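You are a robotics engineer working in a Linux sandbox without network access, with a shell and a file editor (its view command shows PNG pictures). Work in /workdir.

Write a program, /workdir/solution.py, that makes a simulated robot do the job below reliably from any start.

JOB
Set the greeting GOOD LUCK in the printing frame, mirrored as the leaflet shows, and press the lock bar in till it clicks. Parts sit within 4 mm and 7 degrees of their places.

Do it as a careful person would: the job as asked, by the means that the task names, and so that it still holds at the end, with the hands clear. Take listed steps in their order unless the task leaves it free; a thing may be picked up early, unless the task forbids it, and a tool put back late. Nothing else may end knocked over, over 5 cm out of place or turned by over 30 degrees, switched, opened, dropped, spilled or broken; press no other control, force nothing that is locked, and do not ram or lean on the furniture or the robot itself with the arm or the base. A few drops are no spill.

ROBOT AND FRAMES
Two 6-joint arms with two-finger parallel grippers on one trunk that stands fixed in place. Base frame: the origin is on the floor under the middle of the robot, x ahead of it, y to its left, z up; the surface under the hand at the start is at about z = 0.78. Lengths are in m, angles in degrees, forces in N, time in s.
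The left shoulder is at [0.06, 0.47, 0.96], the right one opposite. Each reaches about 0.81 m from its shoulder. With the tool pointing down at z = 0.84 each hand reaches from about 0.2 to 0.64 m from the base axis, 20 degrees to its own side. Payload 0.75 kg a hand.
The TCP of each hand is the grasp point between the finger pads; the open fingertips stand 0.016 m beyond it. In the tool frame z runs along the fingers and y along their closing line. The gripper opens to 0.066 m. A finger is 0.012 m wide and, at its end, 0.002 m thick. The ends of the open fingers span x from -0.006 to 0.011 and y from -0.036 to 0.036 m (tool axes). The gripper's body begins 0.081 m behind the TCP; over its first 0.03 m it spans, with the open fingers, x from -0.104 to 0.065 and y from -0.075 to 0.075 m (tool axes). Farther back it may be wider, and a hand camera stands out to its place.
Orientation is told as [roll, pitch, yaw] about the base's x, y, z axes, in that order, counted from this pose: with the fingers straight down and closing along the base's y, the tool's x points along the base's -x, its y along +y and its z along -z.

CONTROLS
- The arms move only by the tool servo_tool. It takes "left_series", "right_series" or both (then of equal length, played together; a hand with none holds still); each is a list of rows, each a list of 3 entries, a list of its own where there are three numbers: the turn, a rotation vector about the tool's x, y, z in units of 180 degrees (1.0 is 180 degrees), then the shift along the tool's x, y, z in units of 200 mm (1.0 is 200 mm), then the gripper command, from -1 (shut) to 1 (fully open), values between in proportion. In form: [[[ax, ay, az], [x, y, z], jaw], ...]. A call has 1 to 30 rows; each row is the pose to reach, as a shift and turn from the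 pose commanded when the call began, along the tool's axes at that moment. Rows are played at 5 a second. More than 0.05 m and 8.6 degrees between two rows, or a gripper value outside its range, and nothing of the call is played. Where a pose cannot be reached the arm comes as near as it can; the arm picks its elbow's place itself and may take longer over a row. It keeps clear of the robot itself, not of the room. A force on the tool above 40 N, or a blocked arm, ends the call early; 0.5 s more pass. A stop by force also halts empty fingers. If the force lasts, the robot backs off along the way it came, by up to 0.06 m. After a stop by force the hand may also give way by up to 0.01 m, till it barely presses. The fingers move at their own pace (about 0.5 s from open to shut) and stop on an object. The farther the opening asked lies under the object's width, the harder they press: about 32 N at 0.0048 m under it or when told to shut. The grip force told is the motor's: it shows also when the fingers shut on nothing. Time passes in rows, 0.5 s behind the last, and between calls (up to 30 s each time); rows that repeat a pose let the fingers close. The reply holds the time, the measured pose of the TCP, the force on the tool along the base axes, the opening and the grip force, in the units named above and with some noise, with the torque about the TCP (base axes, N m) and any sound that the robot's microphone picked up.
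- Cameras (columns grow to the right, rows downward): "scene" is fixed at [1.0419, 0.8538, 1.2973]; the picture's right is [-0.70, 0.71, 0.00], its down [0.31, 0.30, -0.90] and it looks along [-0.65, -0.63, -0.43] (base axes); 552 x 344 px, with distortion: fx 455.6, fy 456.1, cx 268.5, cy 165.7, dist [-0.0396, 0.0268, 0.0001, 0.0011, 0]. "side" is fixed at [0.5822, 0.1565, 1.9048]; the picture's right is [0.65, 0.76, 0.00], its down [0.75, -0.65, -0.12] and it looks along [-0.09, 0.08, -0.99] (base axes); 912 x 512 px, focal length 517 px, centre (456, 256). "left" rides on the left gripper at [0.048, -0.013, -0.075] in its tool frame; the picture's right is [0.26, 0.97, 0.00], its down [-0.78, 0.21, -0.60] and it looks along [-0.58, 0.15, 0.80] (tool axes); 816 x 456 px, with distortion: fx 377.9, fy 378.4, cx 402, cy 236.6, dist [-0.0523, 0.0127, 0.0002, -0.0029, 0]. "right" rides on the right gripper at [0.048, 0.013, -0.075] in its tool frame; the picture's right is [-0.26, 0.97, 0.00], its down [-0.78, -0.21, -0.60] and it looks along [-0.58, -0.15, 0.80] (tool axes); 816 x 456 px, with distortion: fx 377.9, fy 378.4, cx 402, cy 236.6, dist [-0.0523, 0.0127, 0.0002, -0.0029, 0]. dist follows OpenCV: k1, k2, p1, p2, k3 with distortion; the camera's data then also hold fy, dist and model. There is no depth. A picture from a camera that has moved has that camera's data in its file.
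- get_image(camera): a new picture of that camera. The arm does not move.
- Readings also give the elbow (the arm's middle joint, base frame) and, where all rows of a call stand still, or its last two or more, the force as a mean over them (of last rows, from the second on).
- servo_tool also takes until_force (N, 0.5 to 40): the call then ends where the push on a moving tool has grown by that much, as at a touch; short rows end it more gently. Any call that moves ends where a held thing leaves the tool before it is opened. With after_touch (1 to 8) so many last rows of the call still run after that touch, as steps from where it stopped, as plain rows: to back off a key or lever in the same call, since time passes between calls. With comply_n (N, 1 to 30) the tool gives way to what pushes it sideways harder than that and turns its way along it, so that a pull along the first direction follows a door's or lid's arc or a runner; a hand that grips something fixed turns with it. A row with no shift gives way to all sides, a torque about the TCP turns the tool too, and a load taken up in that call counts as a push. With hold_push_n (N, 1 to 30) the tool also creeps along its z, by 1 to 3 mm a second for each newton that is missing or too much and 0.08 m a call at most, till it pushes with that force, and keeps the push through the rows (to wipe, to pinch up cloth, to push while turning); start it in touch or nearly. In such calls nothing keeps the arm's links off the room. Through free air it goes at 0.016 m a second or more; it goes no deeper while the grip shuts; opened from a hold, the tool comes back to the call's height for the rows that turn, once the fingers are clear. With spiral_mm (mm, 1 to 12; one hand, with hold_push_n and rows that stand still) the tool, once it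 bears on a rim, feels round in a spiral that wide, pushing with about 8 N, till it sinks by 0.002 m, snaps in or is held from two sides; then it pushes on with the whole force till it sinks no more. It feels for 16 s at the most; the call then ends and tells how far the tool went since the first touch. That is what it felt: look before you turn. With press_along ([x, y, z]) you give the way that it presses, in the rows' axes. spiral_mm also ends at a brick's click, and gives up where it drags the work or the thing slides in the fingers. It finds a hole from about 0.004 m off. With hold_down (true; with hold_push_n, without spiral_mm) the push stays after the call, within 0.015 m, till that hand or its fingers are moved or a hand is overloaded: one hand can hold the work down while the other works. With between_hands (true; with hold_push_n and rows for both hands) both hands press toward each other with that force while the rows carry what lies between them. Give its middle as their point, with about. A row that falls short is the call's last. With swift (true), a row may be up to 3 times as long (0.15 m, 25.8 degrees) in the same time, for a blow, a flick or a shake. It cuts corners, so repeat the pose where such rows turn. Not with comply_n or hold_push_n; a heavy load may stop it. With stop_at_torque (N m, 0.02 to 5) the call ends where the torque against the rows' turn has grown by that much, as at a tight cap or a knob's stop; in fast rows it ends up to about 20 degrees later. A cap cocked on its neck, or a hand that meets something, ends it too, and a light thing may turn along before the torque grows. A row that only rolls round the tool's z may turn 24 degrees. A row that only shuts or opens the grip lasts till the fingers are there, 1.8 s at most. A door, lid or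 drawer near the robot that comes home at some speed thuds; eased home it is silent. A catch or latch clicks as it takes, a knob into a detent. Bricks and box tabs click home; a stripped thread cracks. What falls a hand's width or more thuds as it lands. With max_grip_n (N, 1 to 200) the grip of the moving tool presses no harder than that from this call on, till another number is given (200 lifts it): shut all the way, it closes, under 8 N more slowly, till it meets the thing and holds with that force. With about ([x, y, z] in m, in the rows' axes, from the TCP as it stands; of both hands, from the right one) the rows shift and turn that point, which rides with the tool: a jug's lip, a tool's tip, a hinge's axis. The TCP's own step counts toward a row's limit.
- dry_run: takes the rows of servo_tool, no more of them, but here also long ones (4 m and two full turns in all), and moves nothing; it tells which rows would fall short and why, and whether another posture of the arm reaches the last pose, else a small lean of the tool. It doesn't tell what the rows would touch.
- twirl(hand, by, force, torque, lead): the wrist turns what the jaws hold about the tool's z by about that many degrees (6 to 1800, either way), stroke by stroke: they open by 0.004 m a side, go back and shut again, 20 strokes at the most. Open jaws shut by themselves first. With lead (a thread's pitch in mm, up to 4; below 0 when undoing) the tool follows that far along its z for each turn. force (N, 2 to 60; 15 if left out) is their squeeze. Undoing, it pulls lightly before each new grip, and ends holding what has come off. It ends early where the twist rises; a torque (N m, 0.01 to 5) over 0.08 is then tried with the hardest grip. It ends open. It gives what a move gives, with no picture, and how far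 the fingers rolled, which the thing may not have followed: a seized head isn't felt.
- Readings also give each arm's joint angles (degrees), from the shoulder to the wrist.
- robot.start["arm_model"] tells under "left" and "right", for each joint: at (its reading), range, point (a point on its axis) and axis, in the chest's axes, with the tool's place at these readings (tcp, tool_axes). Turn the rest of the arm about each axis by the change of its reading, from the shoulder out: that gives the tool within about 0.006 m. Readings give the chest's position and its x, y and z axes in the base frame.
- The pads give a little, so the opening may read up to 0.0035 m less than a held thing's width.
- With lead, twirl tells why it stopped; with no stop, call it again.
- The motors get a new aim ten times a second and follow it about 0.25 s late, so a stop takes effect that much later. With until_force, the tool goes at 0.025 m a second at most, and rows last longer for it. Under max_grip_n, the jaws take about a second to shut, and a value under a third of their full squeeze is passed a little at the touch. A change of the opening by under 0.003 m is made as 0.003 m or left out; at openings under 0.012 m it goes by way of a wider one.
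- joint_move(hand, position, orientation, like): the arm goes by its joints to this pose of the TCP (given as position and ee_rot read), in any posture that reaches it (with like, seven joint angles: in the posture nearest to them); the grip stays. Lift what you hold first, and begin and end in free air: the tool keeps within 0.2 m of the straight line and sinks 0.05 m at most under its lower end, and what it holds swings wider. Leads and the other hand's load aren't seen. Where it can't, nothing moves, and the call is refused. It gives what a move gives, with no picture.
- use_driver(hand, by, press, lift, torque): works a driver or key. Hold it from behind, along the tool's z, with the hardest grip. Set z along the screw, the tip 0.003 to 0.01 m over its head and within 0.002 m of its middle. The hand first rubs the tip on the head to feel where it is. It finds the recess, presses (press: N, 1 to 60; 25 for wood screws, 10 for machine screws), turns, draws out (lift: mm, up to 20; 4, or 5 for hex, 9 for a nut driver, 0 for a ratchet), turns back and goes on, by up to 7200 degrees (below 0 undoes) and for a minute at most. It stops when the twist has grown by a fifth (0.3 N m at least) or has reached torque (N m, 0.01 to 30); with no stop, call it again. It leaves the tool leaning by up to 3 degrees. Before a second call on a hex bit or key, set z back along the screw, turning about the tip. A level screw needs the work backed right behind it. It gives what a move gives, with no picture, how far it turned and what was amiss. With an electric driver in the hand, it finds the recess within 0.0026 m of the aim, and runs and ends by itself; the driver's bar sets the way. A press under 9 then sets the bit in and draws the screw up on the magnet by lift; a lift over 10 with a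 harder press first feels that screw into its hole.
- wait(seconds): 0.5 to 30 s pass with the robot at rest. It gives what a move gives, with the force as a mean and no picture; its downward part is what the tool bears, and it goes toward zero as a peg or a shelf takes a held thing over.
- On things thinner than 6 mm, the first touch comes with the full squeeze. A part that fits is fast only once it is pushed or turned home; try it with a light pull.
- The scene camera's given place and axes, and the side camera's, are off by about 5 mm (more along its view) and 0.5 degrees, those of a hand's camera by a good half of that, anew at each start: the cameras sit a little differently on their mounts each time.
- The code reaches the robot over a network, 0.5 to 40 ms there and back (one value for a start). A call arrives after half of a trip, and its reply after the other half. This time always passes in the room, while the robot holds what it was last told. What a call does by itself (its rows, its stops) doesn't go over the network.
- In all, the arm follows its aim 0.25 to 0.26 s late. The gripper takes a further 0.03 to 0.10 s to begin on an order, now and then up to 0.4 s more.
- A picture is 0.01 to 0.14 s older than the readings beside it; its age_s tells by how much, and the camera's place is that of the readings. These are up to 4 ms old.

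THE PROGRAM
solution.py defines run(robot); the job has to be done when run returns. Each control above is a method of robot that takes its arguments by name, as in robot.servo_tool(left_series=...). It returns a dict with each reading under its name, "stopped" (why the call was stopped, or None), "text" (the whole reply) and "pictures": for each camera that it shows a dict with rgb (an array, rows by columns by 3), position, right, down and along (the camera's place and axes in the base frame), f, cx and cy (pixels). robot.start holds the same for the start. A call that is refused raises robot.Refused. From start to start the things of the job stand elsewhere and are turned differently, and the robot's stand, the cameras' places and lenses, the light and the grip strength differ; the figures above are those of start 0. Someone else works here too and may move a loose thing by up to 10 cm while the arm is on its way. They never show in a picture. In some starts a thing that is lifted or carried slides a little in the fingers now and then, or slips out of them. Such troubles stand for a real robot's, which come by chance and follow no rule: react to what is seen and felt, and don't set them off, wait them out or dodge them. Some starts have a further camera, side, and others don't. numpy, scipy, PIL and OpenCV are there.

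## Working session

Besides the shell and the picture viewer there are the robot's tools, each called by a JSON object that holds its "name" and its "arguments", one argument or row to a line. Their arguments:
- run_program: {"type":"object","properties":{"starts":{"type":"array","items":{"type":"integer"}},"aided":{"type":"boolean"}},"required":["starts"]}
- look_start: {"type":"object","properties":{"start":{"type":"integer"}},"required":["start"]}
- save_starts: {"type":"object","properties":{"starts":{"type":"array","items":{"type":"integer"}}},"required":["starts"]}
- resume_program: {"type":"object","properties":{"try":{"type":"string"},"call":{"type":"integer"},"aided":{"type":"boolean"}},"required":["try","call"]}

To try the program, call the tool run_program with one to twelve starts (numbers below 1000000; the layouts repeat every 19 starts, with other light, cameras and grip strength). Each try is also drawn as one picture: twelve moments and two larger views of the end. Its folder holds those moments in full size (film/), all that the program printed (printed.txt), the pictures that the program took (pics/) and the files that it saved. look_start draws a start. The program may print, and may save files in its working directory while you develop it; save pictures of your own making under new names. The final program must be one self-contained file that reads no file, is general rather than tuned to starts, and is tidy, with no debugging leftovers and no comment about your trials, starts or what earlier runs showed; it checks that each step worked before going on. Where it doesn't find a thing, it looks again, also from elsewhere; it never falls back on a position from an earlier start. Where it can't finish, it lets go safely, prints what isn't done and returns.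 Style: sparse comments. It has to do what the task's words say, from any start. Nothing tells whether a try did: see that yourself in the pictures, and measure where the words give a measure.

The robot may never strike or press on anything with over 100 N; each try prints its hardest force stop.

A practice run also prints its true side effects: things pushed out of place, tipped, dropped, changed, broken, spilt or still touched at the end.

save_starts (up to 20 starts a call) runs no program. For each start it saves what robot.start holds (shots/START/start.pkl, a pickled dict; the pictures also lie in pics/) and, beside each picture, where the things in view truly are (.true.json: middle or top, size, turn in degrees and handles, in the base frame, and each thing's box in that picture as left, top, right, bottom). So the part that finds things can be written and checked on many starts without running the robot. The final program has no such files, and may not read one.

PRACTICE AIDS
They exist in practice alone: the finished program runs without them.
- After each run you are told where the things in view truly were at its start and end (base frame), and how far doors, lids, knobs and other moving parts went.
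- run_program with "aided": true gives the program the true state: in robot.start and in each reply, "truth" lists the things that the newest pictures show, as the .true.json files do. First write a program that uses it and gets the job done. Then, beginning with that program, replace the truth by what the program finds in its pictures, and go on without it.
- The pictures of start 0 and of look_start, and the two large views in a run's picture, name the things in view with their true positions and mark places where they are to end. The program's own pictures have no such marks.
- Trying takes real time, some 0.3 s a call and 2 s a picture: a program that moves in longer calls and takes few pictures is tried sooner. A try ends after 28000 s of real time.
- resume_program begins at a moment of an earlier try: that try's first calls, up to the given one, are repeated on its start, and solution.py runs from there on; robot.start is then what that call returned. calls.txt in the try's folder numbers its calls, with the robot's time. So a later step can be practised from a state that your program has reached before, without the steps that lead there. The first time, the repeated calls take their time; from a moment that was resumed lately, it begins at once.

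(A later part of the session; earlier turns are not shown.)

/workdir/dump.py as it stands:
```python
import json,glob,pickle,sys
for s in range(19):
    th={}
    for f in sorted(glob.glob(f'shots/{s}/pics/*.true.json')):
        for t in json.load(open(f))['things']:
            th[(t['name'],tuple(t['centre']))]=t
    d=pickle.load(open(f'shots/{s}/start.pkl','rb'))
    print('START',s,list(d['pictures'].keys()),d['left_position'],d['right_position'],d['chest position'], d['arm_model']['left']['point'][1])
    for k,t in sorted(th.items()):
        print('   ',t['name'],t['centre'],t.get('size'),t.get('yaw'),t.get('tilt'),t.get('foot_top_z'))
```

View /workdir/pics/scenes_a.png

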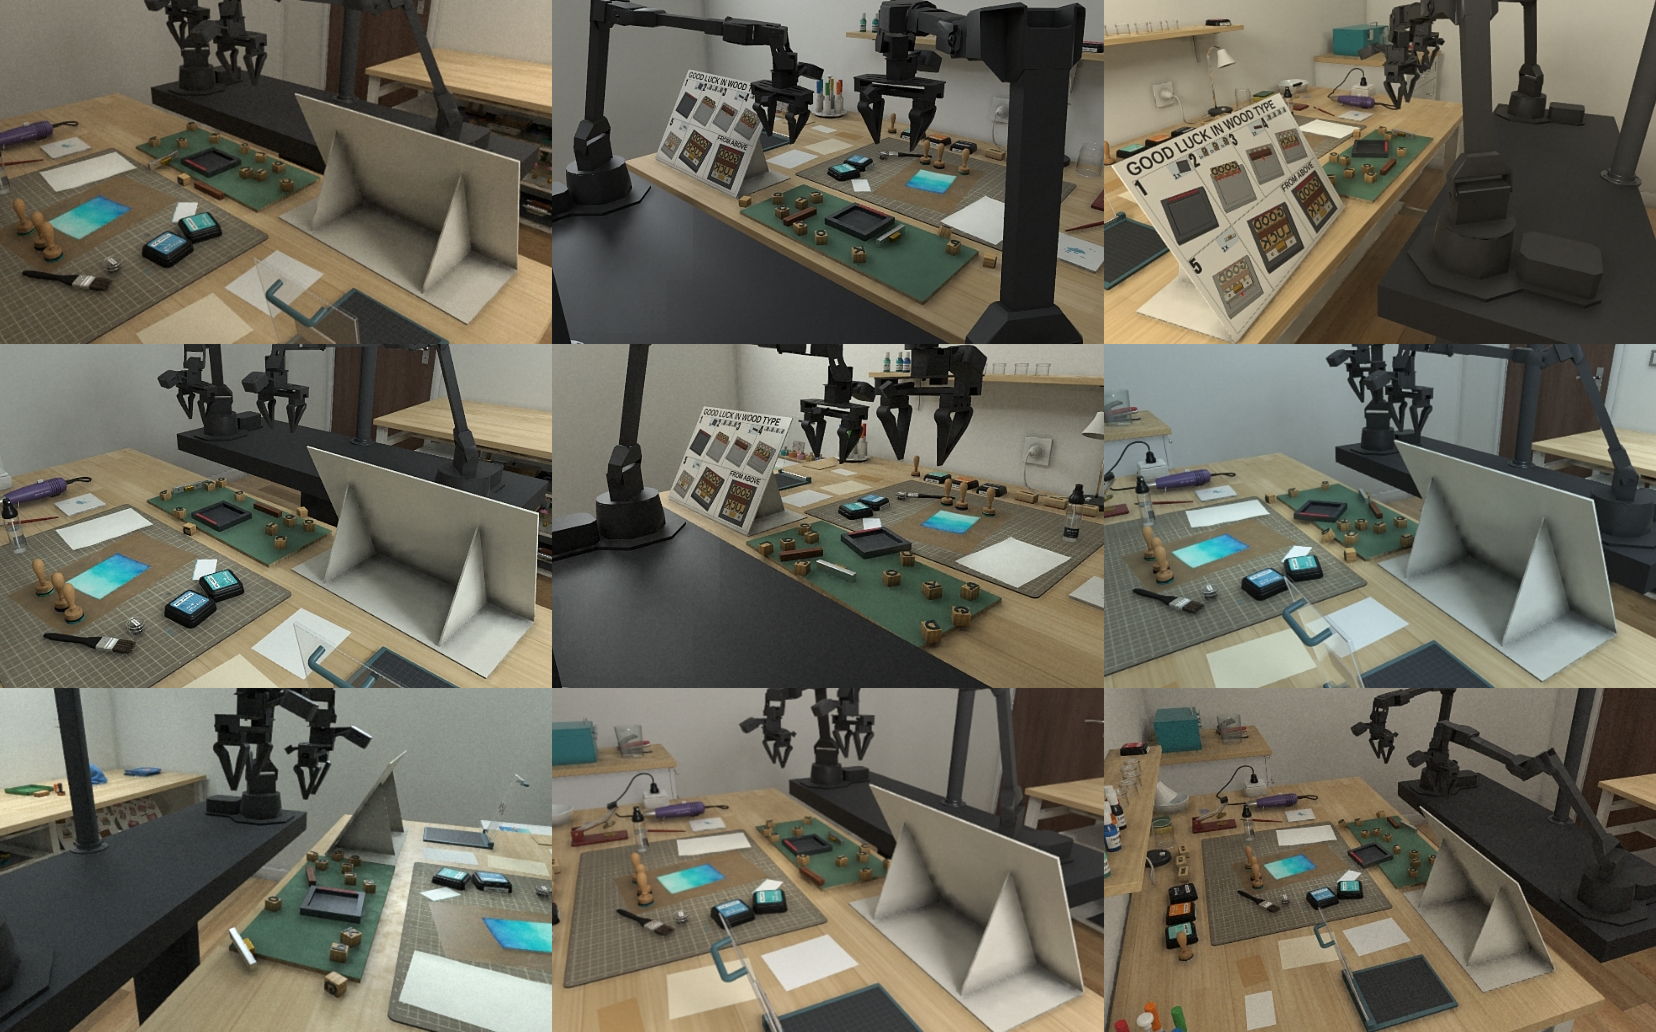

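```bash
cd /workdir; python3 dump.py | tail -n +150 | sed 's/letter //; s/ block//' | grep -v 'card offcut'
```

```text
    lock bar [0.296, -0.217, 0.798] [0.09, 0.018, 0.022] -76.0 90 [0.789, 0.807]
    printing frame [0.513, -0.057, 0.796] [0.115, 0.11, 0.016] -82.0 5 [0.783, 0.81]
    project board [0.397, -0.1, 0.784] [0.5, 0.22, 0.009] -90.0 0 [0.78, 0.789]
    spacer bar [0.341, -0.271, 0.797] [0.09, 0.016, 0.016] -92.0 0 [0.789, 0.805]
START 9 ['scene', 'right', 'left', 'side'] [0.3659, 0.2, 1.0392] [0.2716, -0.0973, 1.0577] [-0.0001, -0.0001, 0.9599] [0.06, 0.47, 0.0]
    c [0.257, 0.303, 0.801] [0.022, 0.025, 0.023] -75.0 0 [0.789, 0.812]
    d [0.379, -0.05, 0.801] [0.022, 0.025, 0.023] -168.0 0 [0.789, 0.812]
    g [0.38, -0.157, 0.801] [0.022, 0.025, 0.023] 174.0 0 [0.789, 0.812]
    k [0.355, -0.108, 0.801] [0.025, 0.025, 0.023] -38.0 0 [0.789, 0.812]
    l [0.422, 0.196, 0.801] [0.02, 0.025, 0.023] -47.0 0 [0.789, 0.812]
    o [0.36, 0.159, 0.801] [0.023, 0.025, 0.023] 144.0 0 [0.789, 0.812]
    o [0.375, 0.336, 0.801] [0.023, 0.025, 0.023] 153.0 0 [0.789, 0.812]
    p [0.431, -0.121, 0.801] [0.02, 0.025, 0.023] -86.0 0 [0.789, 0.812]
    q [0.292, 0.241, 0.801] [0.024, 0.025, 0.023] -96.0 0 [0.789, 0.812]
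    t [0.356, 0.243, 0.801] [0.021, 0.025, 0.023] -81.0 0 [0.789, 0.812]
    u [0.486, 0.194, 0.792] [0.024, 0.025, 0.023] 162.0 86 [0.78, 0.805]
    lock bar [0.286, 0.026, 0.8] [0.09, 0.018, 0.022] -91.0 0 [0.789, 0.811]
    printing frame [0.407, 0.05, 0.797] [0.115, 0.11, 0.016] -76.0 0 [0.789, 0.805]
    project board [0.356, 0.09, 0.784] [0.5, 0.22, 0.009] -88.0 0 [0.78, 0.789]
    spacer bar [0.279, 0.161, 0.797] [0.09, 0.016, 0.016] 12.0 0 [0.789, 0.805]
START 10 ['scene', 'right', 'left', 'side'] [0.3195, 0.1498, 1.0529] [0.2732, -0.0921, 1.0808] [-0.0001, -0.0001, 0.96] [0.06, 0.47, 0.0]
    c [0.456, 0.228, 0.801] [0.022, 0.025, 0.023] 22.0 0 [0.789, 0.812]
    d [0.485, 0.172, 0.791] [0.022, 0.025, 0.023] -43.0 90 [0.78, 0.801]
    g [0.265, -0.142, 0.801] [0.022, 0.025, 0.023] -11.0 0 [0.789, 0.812]
    k [0.483, -0.097, 0.792] [0.025, 0.025, 0.023] 152.0 90 [0.78, 0.805]
    l [0.411, 0.194, 0.801] [0.02, 0.025, 0.023] -8.0 0 [0.789, 0.812]
    o [0.367, -0.048, 0.801] [0.023, 0.025, 0.023] -73.0 0 [0.789, 0.812]
    o [0.48, -0.206, 0.791] [0.023, 0.025, 0.023] 150.0 90 [0.78, 0.803]
    p [0.415, -0.163, 0.801] [0.02, 0.025, 0.023] -88.0 0 [0.789, 0.812]
    q [0.287, 0.203, 0.801] [0.024, 0.025, 0.023] -98.0 0 [0.789, 0.812]
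    t [0.351, 0.203, 0.801] [0.021, 0.025, 0.023] -83.0 0 [0.789, 0.812]
    u [0.36, 0.054, 0.801] [0.024, 0.025, 0.023] 83.0 0 [0.789, 0.812]
    lock bar [0.323, -0.075, 0.798] [0.09, 0.018, 0.022] 101.0 90 [0.789, 0.807]
    printing frame [0.465, 0.059, 0.796] [0.115, 0.11, 0.016] 102.0 5 [0.783, 0.81]
    project board [0.347, 0.05, 0.784] [0.5, 0.22, 0.009] -90.0 0 [0.78, 0.789]
    spacer bar [0.272, 0.269, 0.797] [0.09, 0.016, 0.016] -175.0 0 [0.789, 0.805]
START 11 ['scene', 'right', 'left', 'side'] [0.2749, 0.0873, 1.066] [0.3271, -0.1323, 1.0008] [0.0, -0.0, 0.9601] [0.06, 0.47, 0.0]
    c [0.384, 0.317, 0.801] [0.022, 0.025, 0.023] 69.0 0 [0.789, 0.812]
    d [0.365, -0.085, 0.801] [0.022, 0.025, 0.023] 10.0 0 [0.789, 0.812]
    g [0.364, -0.004, 0.801] [0.022, 0.025, 0.023] -130.0 0 [0.789, 0.812]
    k [0.455, -0.063, 0.801] [0.025, 0.025, 0.023] -27.0 0 [0.789, 0.812]
    l [0.323, 0.331, 0.801] [0.02, 0.025, 0.023] 170.0 0 [0.789, 0.812]
    o [0.311, 0.291, 0.801] [0.023, 0.025, 0.023] 104.0 0 [0.789, 0.812]
    o [0.362, -0.149, 0.801] [0.023, 0.025, 0.023] 152.0 0 [0.789, 0.812]
    p [0.413, -0.126, 0.801] [0.02, 0.025, 0.023] -89.0 0 [0.789, 0.812]
    q [0.294, 0.243, 0.801] [0.024, 0.025, 0.023] -99.0 0 [0.789, 0.812]
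    t [0.358, 0.242, 0.801] [0.021, 0.025, 0.023] -84.0 0 [0.789, 0.812]
    u [0.331, 0.184, 0.801] [0.024, 0.025, 0.023] 172.0 0 [0.789, 0.812]
    lock bar [0.273, -0.162, 0.798] [0.09, 0.018, 0.022] 113.0 85 [0.78, 0.815]
    paper towel [0.62, -0.104, 0.784] None None None None
    printing frame [0.434, 0.119, 0.797] [0.115, 0.11, 0.016] 56.0 0 [0.789, 0.805]
    project board [0.35, 0.089, 0.784] [0.5, 0.22, 0.009] -91.0 0 [0.78, 0.789]
    spacer bar [0.279, 0.152, 0.797] [0.09, 0.016, 0.016] -89.0 0 [0.789, 0.805]
START 12 ['scene', 'right', 'left', 'side'] [0.3312, 0.1217, 1.0264] [0.3247, -0.1372, 1.0007] [0.0001, -0.0001, 0.9599] [0.06, 0.47, 0.0]
    c [0.485, 0.162, 0.801] [0.022, 0.025, 0.023] -9.0 0 [0.789, 0.812]
    d [0.307, -0.006, 0.801] [0.022, 0.025, 0.023] 6.0 0 [0.789, 0.812]
    g [0.401, -0.043, 0.801] [0.022, 0.025, 0.023] 137.0 0 [0.789, 0.812]
    k [0.502, -0.099, 0.801] [0.025, 0.025, 0.023] 58.0 0 [0.789, 0.812]
    l [0.432, 0.282, 0.801] [0.02, 0.025, 0.023] 3.0 0 [0.789, 0.812]
    o [0.341, -0.058, 0.801] [0.023, 0.025, 0.023] -162.0 0 [0.789, 0.812]
    o [0.347, -0.175, 0.801] [0.023, 0.025, 0.023] -32.0 0 [0.789, 0.812]
    p [0.467, -0.161, 0.801] [0.02, 0.025, 0.023] -87.0 0 [0.789, 0.812]
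    q [0.333, 0.203, 0.801] [0.024, 0.025, 0.023] -97.0 0 [0.789, 0.812]
    t [0.397, 0.204, 0.801] [0.021, 0.025, 0.023] -82.0 0 [0.789, 0.812]
    u [0.292, 0.225, 0.801] [0.024, 0.025, 0.023] -97.0 0 [0.789, 0.812]
    lock bar [0.512, 0.072, 0.796] [0.09, 0.018, 0.022] -118.0 77 [0.78, 0.813]
    printing frame [0.409, 0.054, 0.797] [0.115, 0.11, 0.016] -89.0 0 [0.789, 0.805]
    project board [0.396, 0.051, 0.784] [0.5, 0.22, 0.009] -89.0 0 [0.78, 0.789]
    spacer bar [0.396, 0.144, 0.797] [0.09, 0.016, 0.016] -7.0 0 [0.789, 0.805]
START 13 ['scene', 'right', 'left', 'side'] [0.3711, 0.1897, 1.0298] [0.2729, -0.0945, 1.0688] [-0.0, 0.0001, 0.9599] [0.06, 0.47, 0.0]
    c [0.244, 0.267, 0.801] [0.022, 0.025, 0.023] 96.0 0 [0.789, 0.812]
    d [0.263, -0.174, 0.801] [0.022, 0.025, 0.023] -72.0 0 [0.789, 0.812]
    g [0.308, -0.155, 0.801] [0.022, 0.025, 0.023] 24.0 0 [0.789, 0.812]
    k [0.421, 0.15, 0.801] [0.025, 0.025, 0.023] -91.0 0 [0.789, 0.812]
    l [0.305, 0.292, 0.801] [0.02, 0.025, 0.023] -96.0 0 [0.789, 0.812]
    o [0.477, -0.086, 0.793] [0.023, 0.025, 0.023] 59.0 90 [0.78, 0.805]
    o [0.489, 0.132, 0.793] [0.023, 0.025, 0.023] -85.0 86 [0.78, 0.807]
    p [0.411, -0.171, 0.801] [0.02, 0.025, 0.023] -89.0 0 [0.789, 0.812]
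    q [0.29, 0.198, 0.801] [0.024, 0.025, 0.023] -99.0 0 [0.789, 0.812]
    t [0.354, 0.196, 0.801] [0.021, 0.025, 0.023] -84.0 0 [0.789, 0.812]
    u [0.485, 0.263, 0.793] [0.024, 0.025, 0.023] 101.0 90 [0.78, 0.805]
    lock bar [0.278, -0.015, 0.798] [0.09, 0.018, 0.022] -118.0 90 [0.789, 0.807]
    printing frame [0.382, 0.043, 0.797] [0.115, 0.11, 0.016] -91.0 0 [0.789, 0.805]
    project board [0.347, 0.043, 0.784] [0.5, 0.22, 0.009] -91.0 0 [0.78, 0.789]
    spacer bar [0.317, 0.134, 0.797] [0.09, 0.016, 0.016] 13.0 0 [0.789, 0.805]
START 14 ['scene', 'right', 'left', 'side'] [0.2878, 0.017, 1.0446] [0.3482, -0.2782, 1.0369] [0.0001, -0.0001, 0.96] [0.06, 0.47, 0.0]
    c [0.478, 0.101, 0.791] [0.022, 0.025, 0.023] -86.0 90 [0.78, 0.802]
    d [0.391, -0.161, 0.801] [0.022, 0.025, 0.023] -26.0 0 [0.789, 0.812]
    g [0.45, -0.172, 0.801] [0.022, 0.025, 0.023] -175.0 0 [0.789, 0.812]
    k [0.253, -0.268, 0.801] [0.025, 0.025, 0.023] 112.0 0 [0.789, 0.812]
    l [0.386, 0.171, 0.801] [0.02, 0.025, 0.023] 165.0 0 [0.789, 0.812]
    o [0.255, -0.224, 0.801] [0.023, 0.025, 0.023] -89.0 0 [0.789, 0.812]
    o [0.327, 0.037, 0.801] [0.023, 0.025, 0.023] 112.0 0 [0.789, 0.812]
    p [0.416, -0.28, 0.801] [0.02, 0.025, 0.023] -87.0 0 [0.789, 0.812]
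    q [0.279, 0.082, 0.801] [0.024, 0.025, 0.023] -97.0 0 [0.789, 0.812]
    t [0.343, 0.084, 0.801] [0.021, 0.025, 0.023] -82.0 0 [0.789, 0.812]
    u [0.444, 0.198, 0.795] [0.024, 0.025, 0.023] -114.0 29 [0.78, 0.811]
    lock bar [0.326, -0.295, 0.798] [0.09, 0.018, 0.022] 108.0 90 [0.789, 0.807]
    paper towel [0.62, -0.254, 0.784] None None None None
    printing frame [0.378, -0.068, 0.797] [0.115, 0.11, 0.016] -89.0 0 [0.789, 0.805]
    project board [0.343, -0.069, 0.784] [0.5, 0.22, 0.009] -89.0 0 [0.78, 0.789]
    spacer bar [0.275, -0.036, 0.797] [0.09, 0.016, 0.016] 87.0 0 [0.789, 0.805]
START 15 ['scene', 'right', 'left', 'side'] [0.3266, 0.1337, 1.0012] [0.3119, -0.1652, 1.0506] [0.0001, -0.0002, 0.96] [0.06, 0.47, 0.0]
    c [0.388, 0.088, 0.801] [0.022, 0.025, 0.023] -22.0 0 [0.789, 0.812]
    d [0.534, -0.195, 0.793] [0.022, 0.025, 0.023] 101.0 90 [0.78, 0.805]
    g [0.453, -0.082, 0.801] [0.022, 0.025, 0.023] -52.0 0 [0.789, 0.812]
    k [0.511, -0.122, 0.801] [0.025, 0.025, 0.023] 116.0 0 [0.789, 0.812]
    l [0.431, 0.244, 0.801] [0.02, 0.025, 0.023] 122.0 0 [0.789, 0.812]
    o [0.307, -0.2, 0.801] [0.023, 0.025, 0.023] 7.0 0 [0.789, 0.812]
    o [0.506, 0.131, 0.801] [0.023, 0.025, 0.023] -60.0 0 [0.789, 0.812]
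    p [0.473, -0.174, 0.801] [0.02, 0.025, 0.023] -87.0 0 [0.789, 0.812]
    q [0.34, 0.19, 0.801] [0.024, 0.025, 0.023] -97.0 0 [0.789, 0.812]
    t [0.404, 0.191, 0.801] [0.021, 0.025, 0.023] -82.0 0 [0.789, 0.812]
    u [0.336, 0.066, 0.801] [0.024, 0.025, 0.023] -108.0 0 [0.789, 0.812]
    lock bar [0.478, 0.201, 0.798] [0.09, 0.018, 0.022] 167.0 90 [0.789, 0.807]
    printing frame [0.502, 0.028, 0.797] [0.115, 0.11, 0.016] 92.0 0 [0.789, 0.805]
    project board [0.402, 0.038, 0.784] [0.5, 0.22, 0.009] -89.0 0 [0.78, 0.789]
    spacer bar [0.302, 0.222, 0.797] [0.09, 0.016, 0.016] 91.0 0 [0.789, 0.805]
START 16 ['scene', 'right', 'left', 'side'] [0.3711, 0.1904, 1.0267] [0.3353, -0.1085, 1.0004] [0.0, 0.0, 0.96] [0.06, 0.47, 0.0]
    c [0.303, 0.137, 0.801] [0.022, 0.025, 0.023] 180.0 0 [0.789, 0.812]
    d [0.344, -0.025, 0.801] [0.022, 0.025, 0.023] 29.0 0 [0.789, 0.812]
    g [0.466, 0.151, 0.801] [0.022, 0.025, 0.023] -41.0 0 [0.789, 0.812]
    k [0.338, 0.037, 0.801] [0.025, 0.025, 0.023] 114.0 0 [0.789, 0.812]
    l [0.297, 0.289, 0.801] [0.02, 0.025, 0.023] -37.0 0 [0.789, 0.812]
    o [0.486, -0.071, 0.801] [0.023, 0.025, 0.023] 35.0 0 [0.789, 0.812]
    o [0.518, 0.143, 0.797] [0.023, 0.025, 0.023] -47.0 24 [0.779, 0.815]
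    p [0.459, -0.167, 0.801] [0.02, 0.025, 0.023] -89.0 0 [0.789, 0.812]
    q [0.338, 0.201, 0.801] [0.024, 0.025, 0.023] -99.0 0 [0.789, 0.812]
    t [0.402, 0.2, 0.801] [0.021, 0.025, 0.023] -84.0 0 [0.789, 0.812]
    u [0.537, 0.251, 0.793] [0.024, 0.025, 0.023] 60.0 89 [0.78, 0.807]
    lock bar [0.533, -0.168, 0.791] [0.09, 0.018, 0.022] -99.0 0 [0.78, 0.802]
    printing frame [0.482, 0.032, 0.797] [0.115, 0.11, 0.016] -91.0 0 [0.789, 0.805]
    project board [0.395, 0.047, 0.784] [0.5, 0.22, 0.009] -91.0 0 [0.78, 0.789]
    spacer bar [0.387, -0.021, 0.797] [0.09, 0.016, 0.016] -96.0 0 [0.789, 0.805]
START 17 ['scene', 'right', 'left', 'side'] [0.2751, 0.087, 1.0758] [0.3201, -0.1471, 1.0369] [0.0001, 0.0001, 0.9599] [0.06, 0.47, 0.0]
    c [0.49, 0.098, 0.801] [0.022, 0.025, 0.023] -104.0 0 [0.789, 0.812]
    d [0.427, 0.053, 0.801] [0.022, 0.025, 0.023] 1.0 0 [0.789, 0.812]
    g [0.304, -0.208, 0.801] [0.022, 0.025, 0.023] -78.0 0 [0.789, 0.812]
    k [0.512, 0.048, 0.798] [0.025, 0.025, 0.023] 140.0 25 [0.779, 0.816]
    l [0.473, 0.142, 0.801] [0.02, 0.025, 0.023] -173.0 0 [0.789, 0.812]
    o [0.481, -0.148, 0.801] [0.023, 0.025, 0.023] -155.0 0 [0.789, 0.812]
    o [0.518, 0.189, 0.791] [0.023, 0.025, 0.023] 89.0 90 [0.78, 0.803]
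    p [0.468, -0.272, 0.801] [0.02, 0.025, 0.023] -87.0 0 [0.789, 0.812]
    q [0.332, 0.091, 0.801] [0.024, 0.025, 0.023] -97.0 0 [0.789, 0.812]
    t [0.396, 0.093, 0.801] [0.021, 0.025, 0.023] -82.0 0 [0.789, 0.812]
    u [0.367, 0.029, 0.801] [0.024, 0.025, 0.023] 51.0 0 [0.789, 0.812]
    lock bar [0.401, -0.186, 0.798] [0.09, 0.018, 0.022] 37.0 90 [0.789, 0.807]
    paper towel [0.67, -0.254, 0.784] None None None None
    printing frame [0.43, -0.059, 0.797] [0.115, 0.11, 0.016] -89.0 0 [0.789, 0.805]
    project board [0.395, -0.06, 0.784] [0.5, 0.22, 0.009] -89.0 0 [0.78, 0.789]
    spacer bar [0.322, 0.0, 0.797] [0.09, 0.016, 0.016] -87.0 0 [0.789, 0.805]
START 18 ['scene', 'right', 'left', 'side'] [0.3611, 0.2896, 1.0457] [0.2863, -0.0365, 1.0763] [0.0, -0.0001, 0.9602] [0.06, 0.47, 0.0]
    ink pad lid [0.59, 0.318, 0.8] [0.071, 0.071, 0.009] 73.0 0 [0.796, 0.805]
    c [0.326, 0.344, 0.801] [0.022, 0.025, 0.023] -5.0 0 [0.789, 0.812]
    d [0.374, 0.192, 0.801] [0.022, 0.025, 0.023] -5.0 0 [0.789, 0.812]
    g [0.269, -0.097, 0.801] [0.022, 0.025, 0.023] -49.0 0 [0.789, 0.812]
    k [0.254, -0.044, 0.801] [0.025, 0.025, 0.023] -59.0 0 [0.789, 0.812]
    l [0.485, 0.279, 0.793] [0.02, 0.025, 0.023] -79.0 90 [0.78, 0.805]
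    o [0.401, 0.266, 0.801] [0.023, 0.025, 0.023] 58.0 0 [0.789, 0.812]
    o [0.452, -0.012, 0.801] [0.023, 0.025, 0.023] 16.0 0 [0.789, 0.812]
    p [0.415, -0.113, 0.801] [0.02, 0.025, 0.023] -88.0 0 [0.789, 0.812]
    q [0.287, 0.253, 0.801] [0.024, 0.025, 0.023] -98.0 0 [0.789, 0.812]
    t [0.351, 0.253, 0.801] [0.021, 0.025, 0.023] -83.0 0 [0.789, 0.812]
    u [0.415, 0.313, 0.801] [0.024, 0.025, 0.023] -86.0 0 [0.789, 0.812]
    lock bar [0.339, -0.164, 0.796] [0.09, 0.018, 0.022] 81.0 91 [0.78, 0.812]
    printing frame [0.396, 0.089, 0.797] [0.115, 0.11, 0.016] 173.0 0 [0.789, 0.805]
    project board [0.347, 0.1, 0.784] [0.5, 0.22, 0.009] -90.0 0 [0.78, 0.789]
    spacer bar [0.268, 0.17, 0.797] [0.09, 0.016, 0.016] 79.0 0 [0.789, 0.805]
```

{"name": "look_start", "arguments": {
  "start": 4
}}

```text
time_s: 0.0
left_position: [0.3738, 0.1843, 1.001]
left_ee_rot: [0.5, 0.7, -0.1]
left_force: [-0.3, -0.6, 0.8]
left_torque: [0.0, -0.01, -0.01]
left_width: 0.066
left_finger_force: 0.1
left_joint angles: [42.3, 13.8, 0.0, 83.1, 0.1, 84.0, 42.1]
left_elbow: [0.1561, 0.383, 1.2372]
right_position: [0.2709, -0.0982, 1.0604]
right_ee_rot: [-0.6, 0.5, 0.3]
right_force: [-0.3, 0.1, -0.7]
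right_torque: [-0.03, -0.03, 0.0]
right_width: 0.066
right_finger_force: 0.2
right_joint angles: [60.4, 14.2, 0.0, 71.3, 0.1, 95.4, 60.1]
right_elbow: [0.125, -0.356, 1.236]
chest position: [-0.0, 0.0, 0.96]
chest axes: [[1.0, 0.0, 0.0], [0.0, 1.0, 0.0], [0.0, 0.0, 1.0]]
pictures: runs/002_start4/pics/000_scene.png, runs/002_start4/pics/000_right.png, runs/002_start4/pics/000_left.png, runs/002_start4/pics/000_side.png
```

View /workdir/runs/002_start4/pics/000_scene.png

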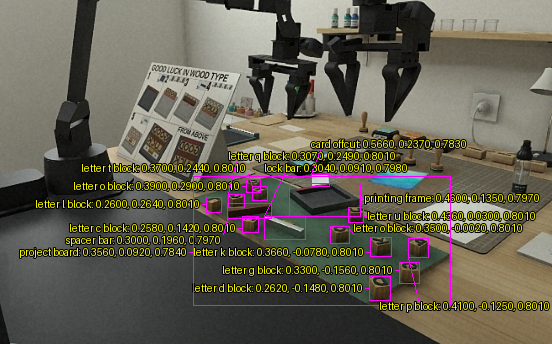

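View /workdir/shots/4/pics/000_side.png

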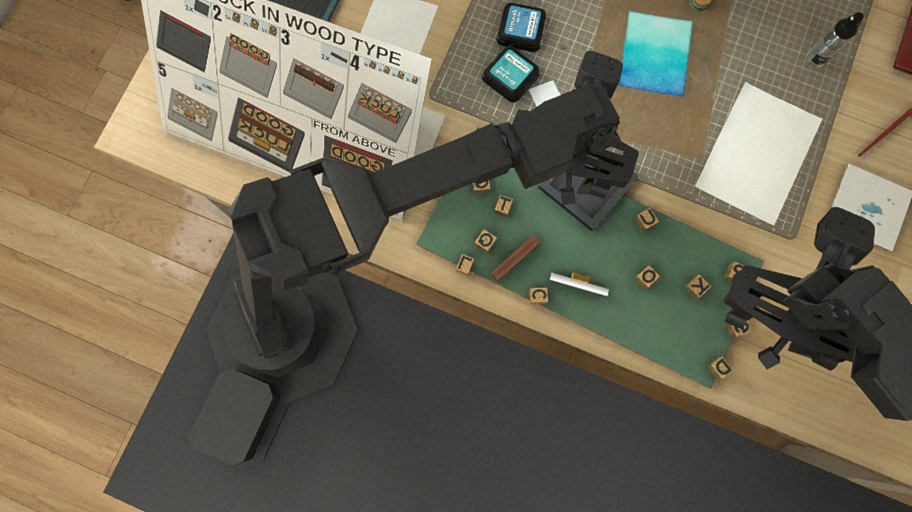

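View /workdir/shots/4/pics/000_left.png

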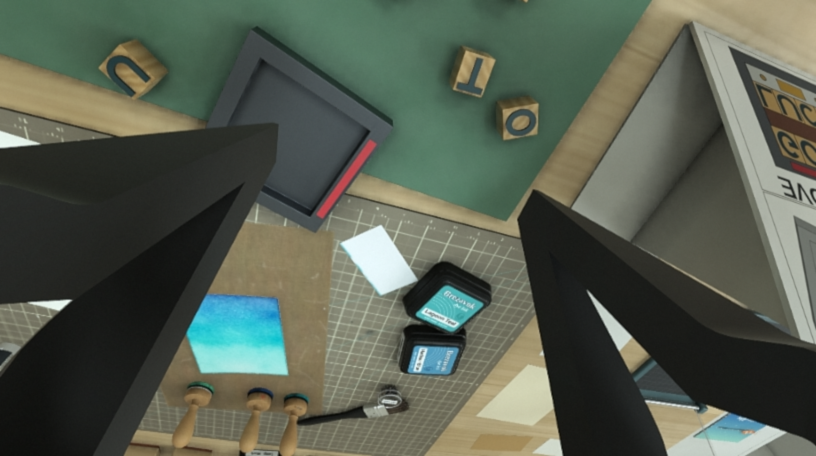

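```bash
cd /workdir; cat > solution.py <<'E'
import numpy as np, cv2, pickle
from scipy.spatial.transform import Rotation as Rot
R0=np.diag([-1.,1,-1])
def rot_of(e): return Rot.from_euler('xyz',e,degrees=True).as_matrix()@R0
def euler_of(R): return Rot.from_matrix(R@R0).as_euler('xyz',degrees=True)
def run(robot):
    print(robot.start.keys())
    def go(hand,p,e):
        try:
            r=robot.joint_move(hand=hand,position=list(map(float,p)),orientation=list(map(float,e)))
            print(r['text'])
        except robot.Refused as ex:
            print('refused',ex)
    def shot(c):
        r=robot.get_image(camera=c); print(r.keys(), r['text']); return r
    go('left',[0.36,0.2,1.02],[0,0,90]); shot('left')
    go('left',[0.36,0.25,1.0],[0,-30,90]); shot('left')
    go('left',[0.36,0.30,0.95],[0,-45,90]); shot('left')
    go('left',[0.28,0.30,0.95],[0,-45,80]); shot('left')
    go('left',[0.36,0.2,1.02],[0,0,0]); shot('left')
    go('left',[0.40,0.1,0.95],[0,25,0]); shot('left')
    go('left',[0.36,0.1,0.88],[0,20,0]); shot('left')
    go('left',[0.30,0.09,0.86],[0,0,0]); shot('left')
    go('left',[0.40,0.135,0.87],[0,0,0]); shot('left')
    shot('scene');shot('side')
E
```

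```text
(no output)
```

{"name": "run_program", "arguments": {
  "starts": [4],
  "aided": true
}}

```text
start 4: the program ran to its end; ended at 13 s after 20 calls; force stops 0; side effects: none; picture: runs/003_start4/film.png
truly, at the start (base frame, m): printing frame middle [0.46, 0.135, 0.797], turned -18.0 degrees; letter g block middle [0.33, -0.156, 0.801], turned 40.0 degrees; letter o block middle [0.35, -0.002, 0.801], turned 65.0 degrees; letter o block middle [0.39, 0.29, 0.801], turned 28.0 degrees; letter d block middle [0.262, -0.148, 0.801], turned -32.0 degrees; letter l block middle [0.26, 0.264, 0.801], turned 92.0 degrees; letter u block middle [0.436, 0.03, 0.801], turned -37.0 degrees; letter c block middle [0.258, 0.142, 0.801], turned 25.0 degrees; letter k block middle [0.366, -0.078, 0.801], turned -115.0 degrees; spacer bar middle [0.3, 0.196, 0.797], turned -25.0 degrees; lock bar middle [0.304, 0.091, 0.798], turned 96.0 degrees; letter t block middle [0.37, 0.244, 0.801], turned -87.0 degrees; letter q block middle [0.307, 0.249, 0.801], turned -102.0 degrees; project board middle [0.356, 0.092, 0.784], turned -94.0 degrees; card offcut middle [0.566, 0.237, 0.783], its own corners [[0.578, 0.281, 0.783], [0.522, 0.225, 0.783], [0.554, 0.193, 0.783], [0.61, 0.25, 0.783]], 100% lying open; letter p block middle [0.41, -0.125, 0.801], turned -92.0 degrees
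truly, at the end (base frame, m): printing frame middle [0.46, 0.135, 0.797], turned -18.0 degrees; letter g block middle [0.33, -0.156, 0.801], turned 40.0 degrees; letter o block middle [0.35, -0.002, 0.801], turned 65.0 degrees; letter o block middle [0.39, 0.29, 0.801], turned 28.0 degrees; letter d block middle [0.262, -0.148, 0.801], turned -32.0 degrees; letter l block middle [0.26, 0.264, 0.801], turned 92.0 degrees; letter u block middle [0.436, 0.03, 0.801], turned -37.0 degrees; letter c block middle [0.258, 0.142, 0.801], turned 25.0 degrees; letter k block middle [0.366, -0.078, 0.801], turned -115.0 degrees; spacer bar middle [0.3, 0.196, 0.797], turned -25.0 degrees; lock bar middle [0.304, 0.091, 0.798], turned 96.0 degrees; project board middle [0.356, 0.092, 0.784], turned -94.0 degrees; letter t block middle [0.37, 0.244, 0.801], turned -87.0 degrees; letter q block middle [0.307, 0.249, 0.801], turned -102.0 degrees; card offcut middle [0.566, 0.237, 0.783], its own corners [[0.578, 0.281, 0.783], [0.522, 0.225, 0.783], [0.554, 0.193, 0.783], [0.61, 0.25, 0.783]], 100% lying open; ink pad lid middle [0.59, 0.318, 0.8], turned 73.0 degrees
ight_elbow: [0.125, -0.356, 1.236]
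chest position: [-0.0, 0.0, 0.96]
chest axes: [[1.0, 0.0, 0.0], [0.0, 1.0, 0.0], [0.0, 0.0, 1.0]]
dict_keys(['stopped', 'text', 'taken', 'truth', 'pictures']) taken
time_s: 10.4
left_position: [0.3577, 0.1028, 0.8629]
left_ee_rot: [1.8, 21.7, 0.8]
left_force: [8.1, -6.1, -2.4]
left_torque: [0.08, 0.17, 0.0]
left_width: 0.066
left_finger_force: 0.0
left_joint angles: [45.0, 41.3, 0.0, 67.7, 14.2, 87.9, 42.8]
left_elbow: [0.231, 0.298, 1.146]
right_position: [0.271, -0.0984, 1.0609]
right_ee_rot: [-0.7, 0.4, 0.3]
right_force: [0.4, -1.3, -0.5]
right_torque: [0.14, -0.04, 0.0]
right_width: 0.066
right_finger_force: 0.0
right_joint angles: [60.4, 14.2, 0.0, 71.1, 0.0, 95.5, 60.1]
right_elbow: [0.125, -0.356, 1.236]
chest position: [-0.0, 0.0, 0.96]
chest axes: [[1.0, 0.0, 0.0], [0.0, 1.0, 0.0], [0.0, 0.0, 1.0]]
dict_keys(['stopped', 'text', 'taken', 'truth', 'pictures']) taken
time_s: 11.7
left_position: [0.2974, 0.093, 0.845]
left_ee_rot: [1.7, 1.5, -0.1]
left_force: [4.0, -6.9, -1.5]
left_torque: [0.08, 0.1, 0.02]
left_width: 0.066
left_finger_force: 0.0
left_joint angles: [57.6, 28.2, 0.0, 92.1, 0.5, 61.9, 57.2]
left_elbow: [0.1641, 0.3061, 1.1958]
right_position: [0.2712, -0.0986, 1.0609]
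right_ee_rot: [-0.7, 0.4, 0.3]
right_force: [-0.1, -0.2, -0.3]
right_torque: [0.04, 0.01, 0.03]
right_width: 0.066
right_finger_force: 0.1
right_joint angles: [60.4, 14.2, 0.0, 71.1, 0.0, 95.5, 60.1]
right_elbow: [0.125, -0.356, 1.236]
chest position: [-0.0, 0.0, 0.96]
chest axes: [[1.0, 0.0, 0.0], [0.0, 1.0, 0.0], [0.0, 0.0, 1.0]]
dict_keys(['stopped', 'text', 'taken', 'truth', 'pictures']) taken
time_s: 12.7
left_position: [0.3981, 0.14, 0.8634]
left_ee_rot: [0.6, 0.7, 0.5]
left_force: [-4.5, 3.9, 0.3]
left_torque: [-0.14, -0.07, 0.06]
left_width: 0.066
left_finger_force: 0.1
left_joint angles: [44.3, 30.4, 0.0, 84.3, 0.2, 66.2, 44.7]
left_elbow: [0.206, 0.3281, 1.188]
right_position: [0.2712, -0.0986, 1.0609]
right_ee_rot: [-0.7, 0.4, 0.3]
right_force: [-0.1, -0.8, -1.2]
right_torque: [0.1, -0.02, 0.03]
right_width: 0.066
right_finger_force: 0.1
right_joint angles: [60.4, 14.2, 0.0, 71.1, 0.0, 95.5, 60.1]
right_elbow: [0.125, -0.356, 1.236]
chest position: [-0.0, 0.0, 0.96]
chest axes: [[1.0, 0.0, 0.0], [0.0, 1.0, 0.0], [0.0, 0.0, 1.0]]
dict_keys(['stopped', 'text', 'taken', 'truth', 'pictures']) taken
dict_keys(['stopped', 'text', 'taken', 'truth', 'pictures']) taken
dict_keys(['stopped', 'text', 'taken', 'truth', 'pictures']) taken
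```

```bash
cd /workdir; ls runs/003_start4 runs/003_start4/*; cat runs/003_start4/calls.txt; head -50 runs/003_start4/printed.txt
```

```text
runs/003_start4/calls.txt
runs/003_start4/film.png
runs/003_start4/printed.txt
runs/003_start4/solution.py

runs/003_start4:
calls.txt
film
film.png
pics
printed.txt
solution.py

runs/003_start4/film:
00_0s.png
01_0s.png
02_5s.png
03_5s.png
04_5s.png
05_10s.png
06_10s.png
07_13s.png
08_13s.png
09_13s.png
10_13s.png
11_13s.png

runs/003_start4/pics:
000_left.json
000_left.png
000_right.json
000_right.png
000_scene.json
000_scene.png
000_side.json
000_side.png
002_left.json
002_left.png
004_left.json
004_left.png
006_left.json
006_left.png
009_left.json
009_left.png
011_left.json
011_left.png
013_left.json
013_left.png
016_left.json
016_left.png
018_left.json
018_left.png
020_left.json
020_left.png
021_scene.json
021_scene.png
022_side.json
022_side.png
1 1.9 s joint_move
2 2.0 s get_image
3 3.1 s joint_move
4 3.1 s get_image
5 4.1 s joint_move
6 4.2 s get_image
7 5.2 s joint_move
8 5.3 s get_image
9 7.3 s joint_move
10 7.3 s get_image
11 9.0 s joint_move
12 9.1 s get_image
13 10.4 s joint_move
14 10.4 s get_image
15 11.7 s joint_move
16 11.7 s get_image
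17 12.7 s joint_move
18 12.7 s get_image
19 12.8 s get_image
20 12.8 s get_image
dict_keys(['stopped', 'text', 'time_s', 'left_position', 'left_ee_rot', 'left_force', 'left_torque', 'left_width', 'left_finger_force', 'left_joint angles', 'left_elbow', 'right_position', 'right_ee_rot', 'right_force', 'right_torque', 'right_width', 'right_finger_force', 'right_joint angles', 'right_elbow', 'chest position', 'chest axes', 'truth', 'pictures', 'arm_model'])
time_s: 1.9
left_position: [0.3613, 0.1985, 1.0084]
left_ee_rot: [1.1, -0.9, 89.5]
left_force: [5.8, -5.1, 0.7]
left_torque: [0.0, -0.12, 0.0]
left_width: 0.066
left_finger_force: 0.1
left_joint angles: [42.0, 10.4, 0.0, 86.5, 0.1, 84.4, 131.5]
left_elbow: [0.144, 0.3949, 1.2441]
right_position: [0.2711, -0.0985, 1.0606]
right_ee_rot: [-0.7, 0.4, 0.2]
right_force: [-0.9, -2.5, -2.1]
right_torque: [0.21, -0.05, 0.02]
right_width: 0.066
right_finger_force: 0.0
right_joint angles: [60.4, 14.2, 0.0, 71.2, 0.1, 95.4, 60.1]
right_elbow: [0.125, -0.356, 1.236]
chest position: [-0.0, 0.0, 0.96]
chest axes: [[1.0, 0.0, 0.0], [0.0, 1.0, 0.0], [0.0, 0.0, 1.0]]
dict_keys(['stopped', 'text', 'taken', 'truth', 'pictures']) taken
time_s: 3.1
left_position: [0.3579, 0.2506, 0.994]
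left_ee_rot: [1.0, -30.0, 89.5]
left_force: [-3.7, 4.0, -1.9]
left_torque: [-0.17, -0.07, -0.07]
left_width: 0.066
left_finger_force: 0.0
left_joint angles: [46.7, 17.1, 0.0, 84.9, -19.8, 100.7, 136.7]
left_elbow: [0.1591, 0.364, 1.2291]
right_position: [0.271, -0.0985, 1.0607]
right_ee_rot: [-0.7, 0.4, 0.3]
right_force: [-1.7, -2.5, -1.9]
right_torque: [0.14, -0.03, 0.01]
right_width: 0.066
right_finger_force: 0.0
right_joint angles: [60.4, 14.2, 0.0, 71.2, 0.1, 95.5, 60.1]
right_elbow: [0.125, -0.356, 1.236]
chest position: [-0.0, 0.0, 0.96]
chest axes: [[1.0, 0.0, 0.0], [0.0, 1.0, 0.0], [0.0, 0.0, 1.0]]
dict_keys(['stopped', 'text', 'taken', 'truth', 'pictures']) taken
time_s: 4.1
left_position: [0.3586, 0.2986, 0.9481]
left_ee_rot: [0.9, -44.7, 89.4]
left_force: [0.7, -0.5, 2.4]
left_torque: [0.06, 0.11, 0.08]
left_width: 0.066
left_finger_force: 0.2
left_joint angles: [46.1, 20.8, 0.0, 94.7, -29.2, 99.0, 140.3]
left_elbow: [0.172, 0.3531, 1.2189]
```

View /workdir/runs/003_start4/pics/006_left.png

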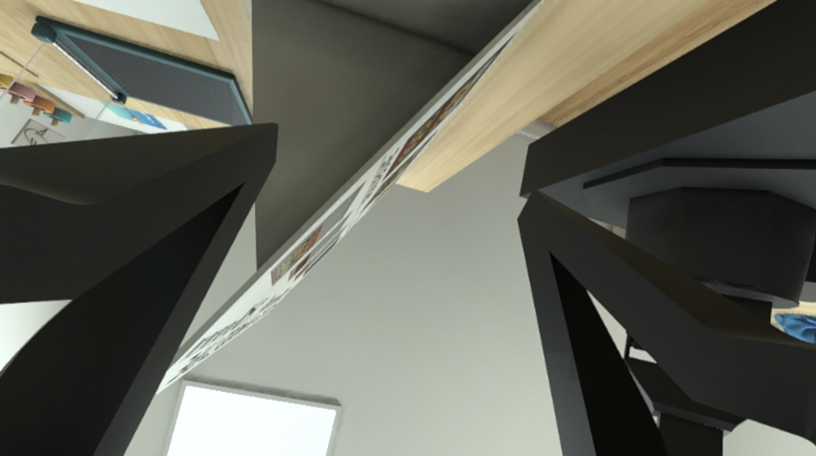

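View /workdir/runs/003_start4/pics/009_left.png

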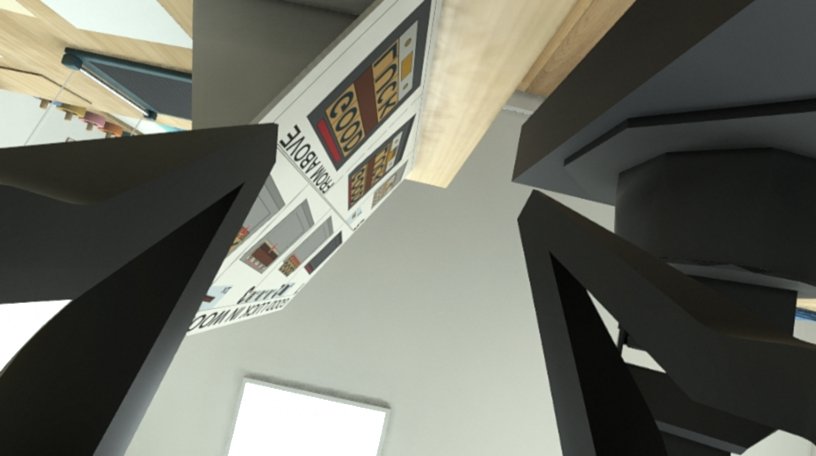

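View /workdir/runs/003_start4/pics/002_left.png

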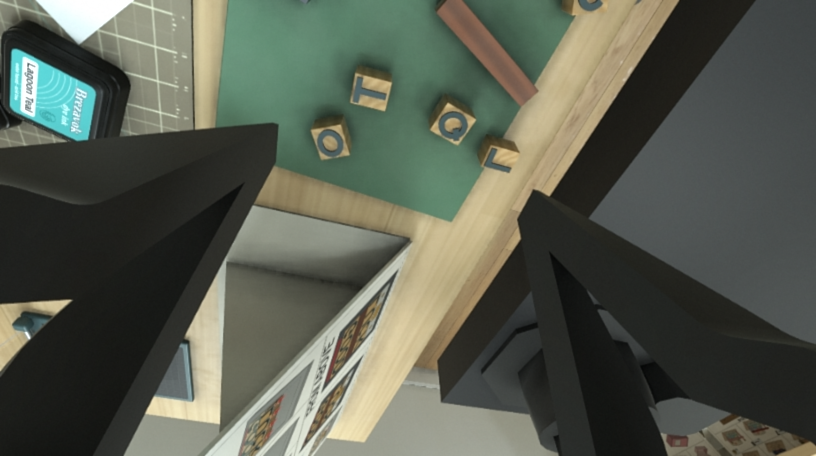

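View /workdir/runs/003_start4/film.png

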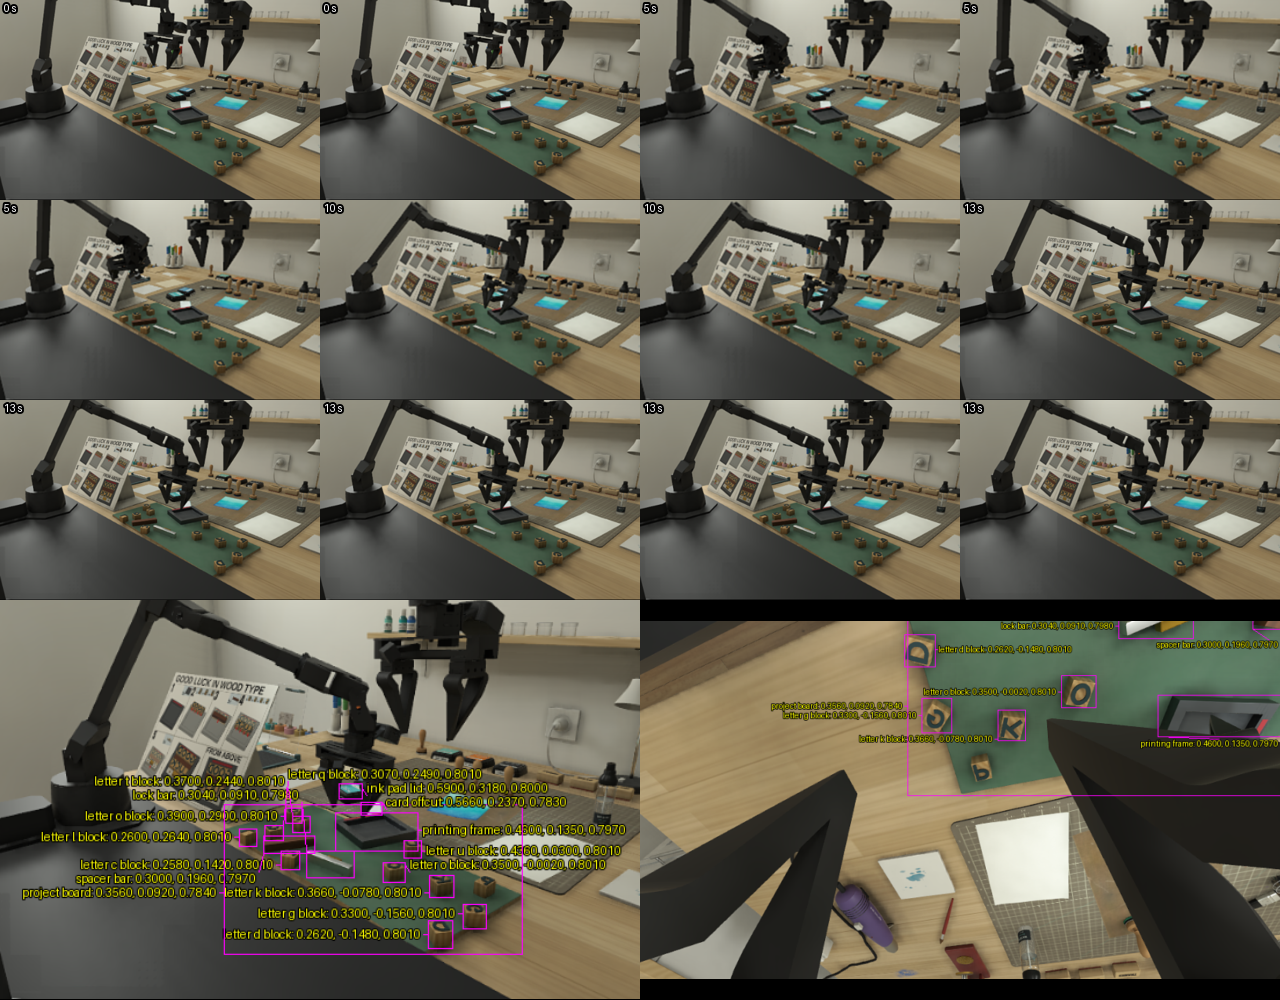

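View /workdir/runs/003_start4/pics/013_left.png

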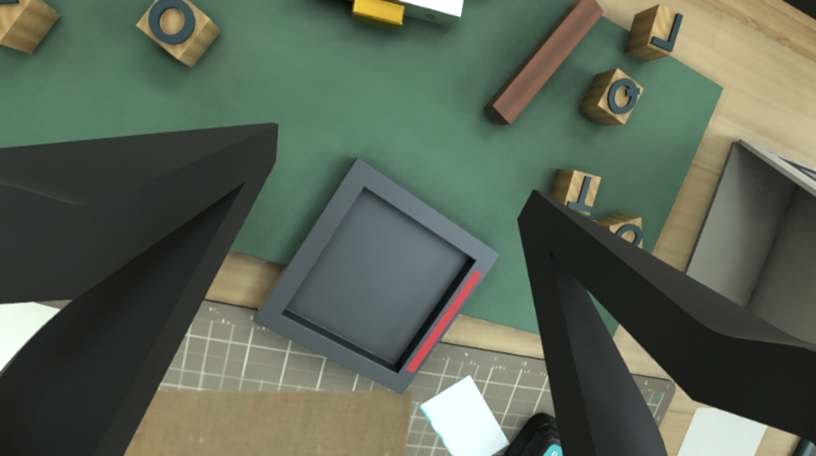

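View /workdir/runs/003_start4/pics/018_left.png

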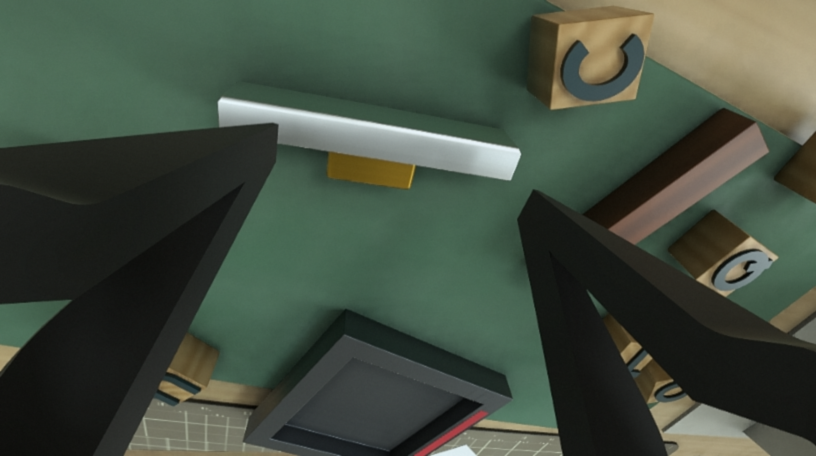

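View /workdir/runs/003_start4/pics/020_left.png

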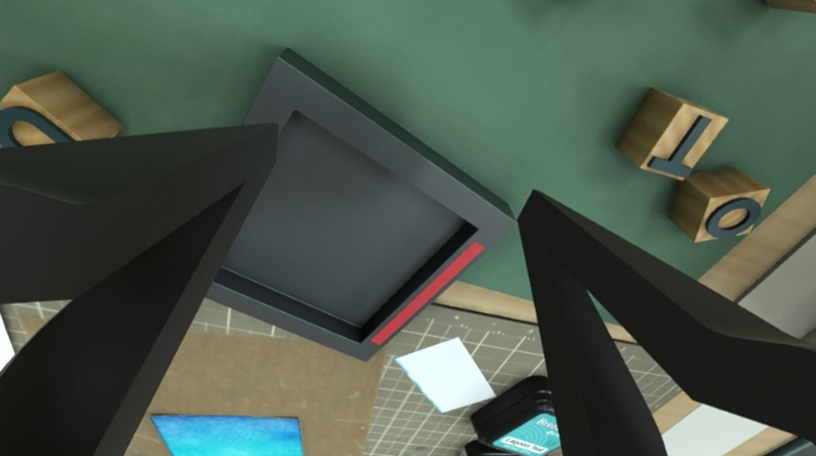

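```bash
cd /workdir; cat > solution.py <<'E'
import numpy as np, cv2, pickle
def run(robot):
    def go(hand,p,e):
        try:
            r=robot.joint_move(hand=hand,position=list(map(float,p)),orientation=list(map(float,e)))
            print(r[hand+'_position'],r[hand+'_ee_rot'],r[hand+'_joint angles'],r['stopped'])
        except robot.Refused as ex:
            print('refused',ex)
    def shot(c):
        r=robot.get_image(camera=c); return r
    go('left',[0.30,0.25,1.02],[0,-10,15]); shot('left')
    go('left',[0.30,0.30,0.98],[0,-25,15]); shot('left')
    go('left',[0.30,0.36,0.98],[0,-25,15]); shot('left')
    go('left',[0.32,0.33,0.92],[0,-25,15]); shot('left')
    go('left',[0.35,0.31,0.88],[0,-25,15]); shot('left')
    go('left',[0.33,0.40,0.90],[0,-25,15]); shot('left')
    go('left',[0.34,0.45,0.92],[0,-25,15]); shot('left')
    go('left',[0.35,0.45,0.97],[0,-25,15]); shot('left')
    shot('scene');shot('side')
E
```

```text
(no output)
```

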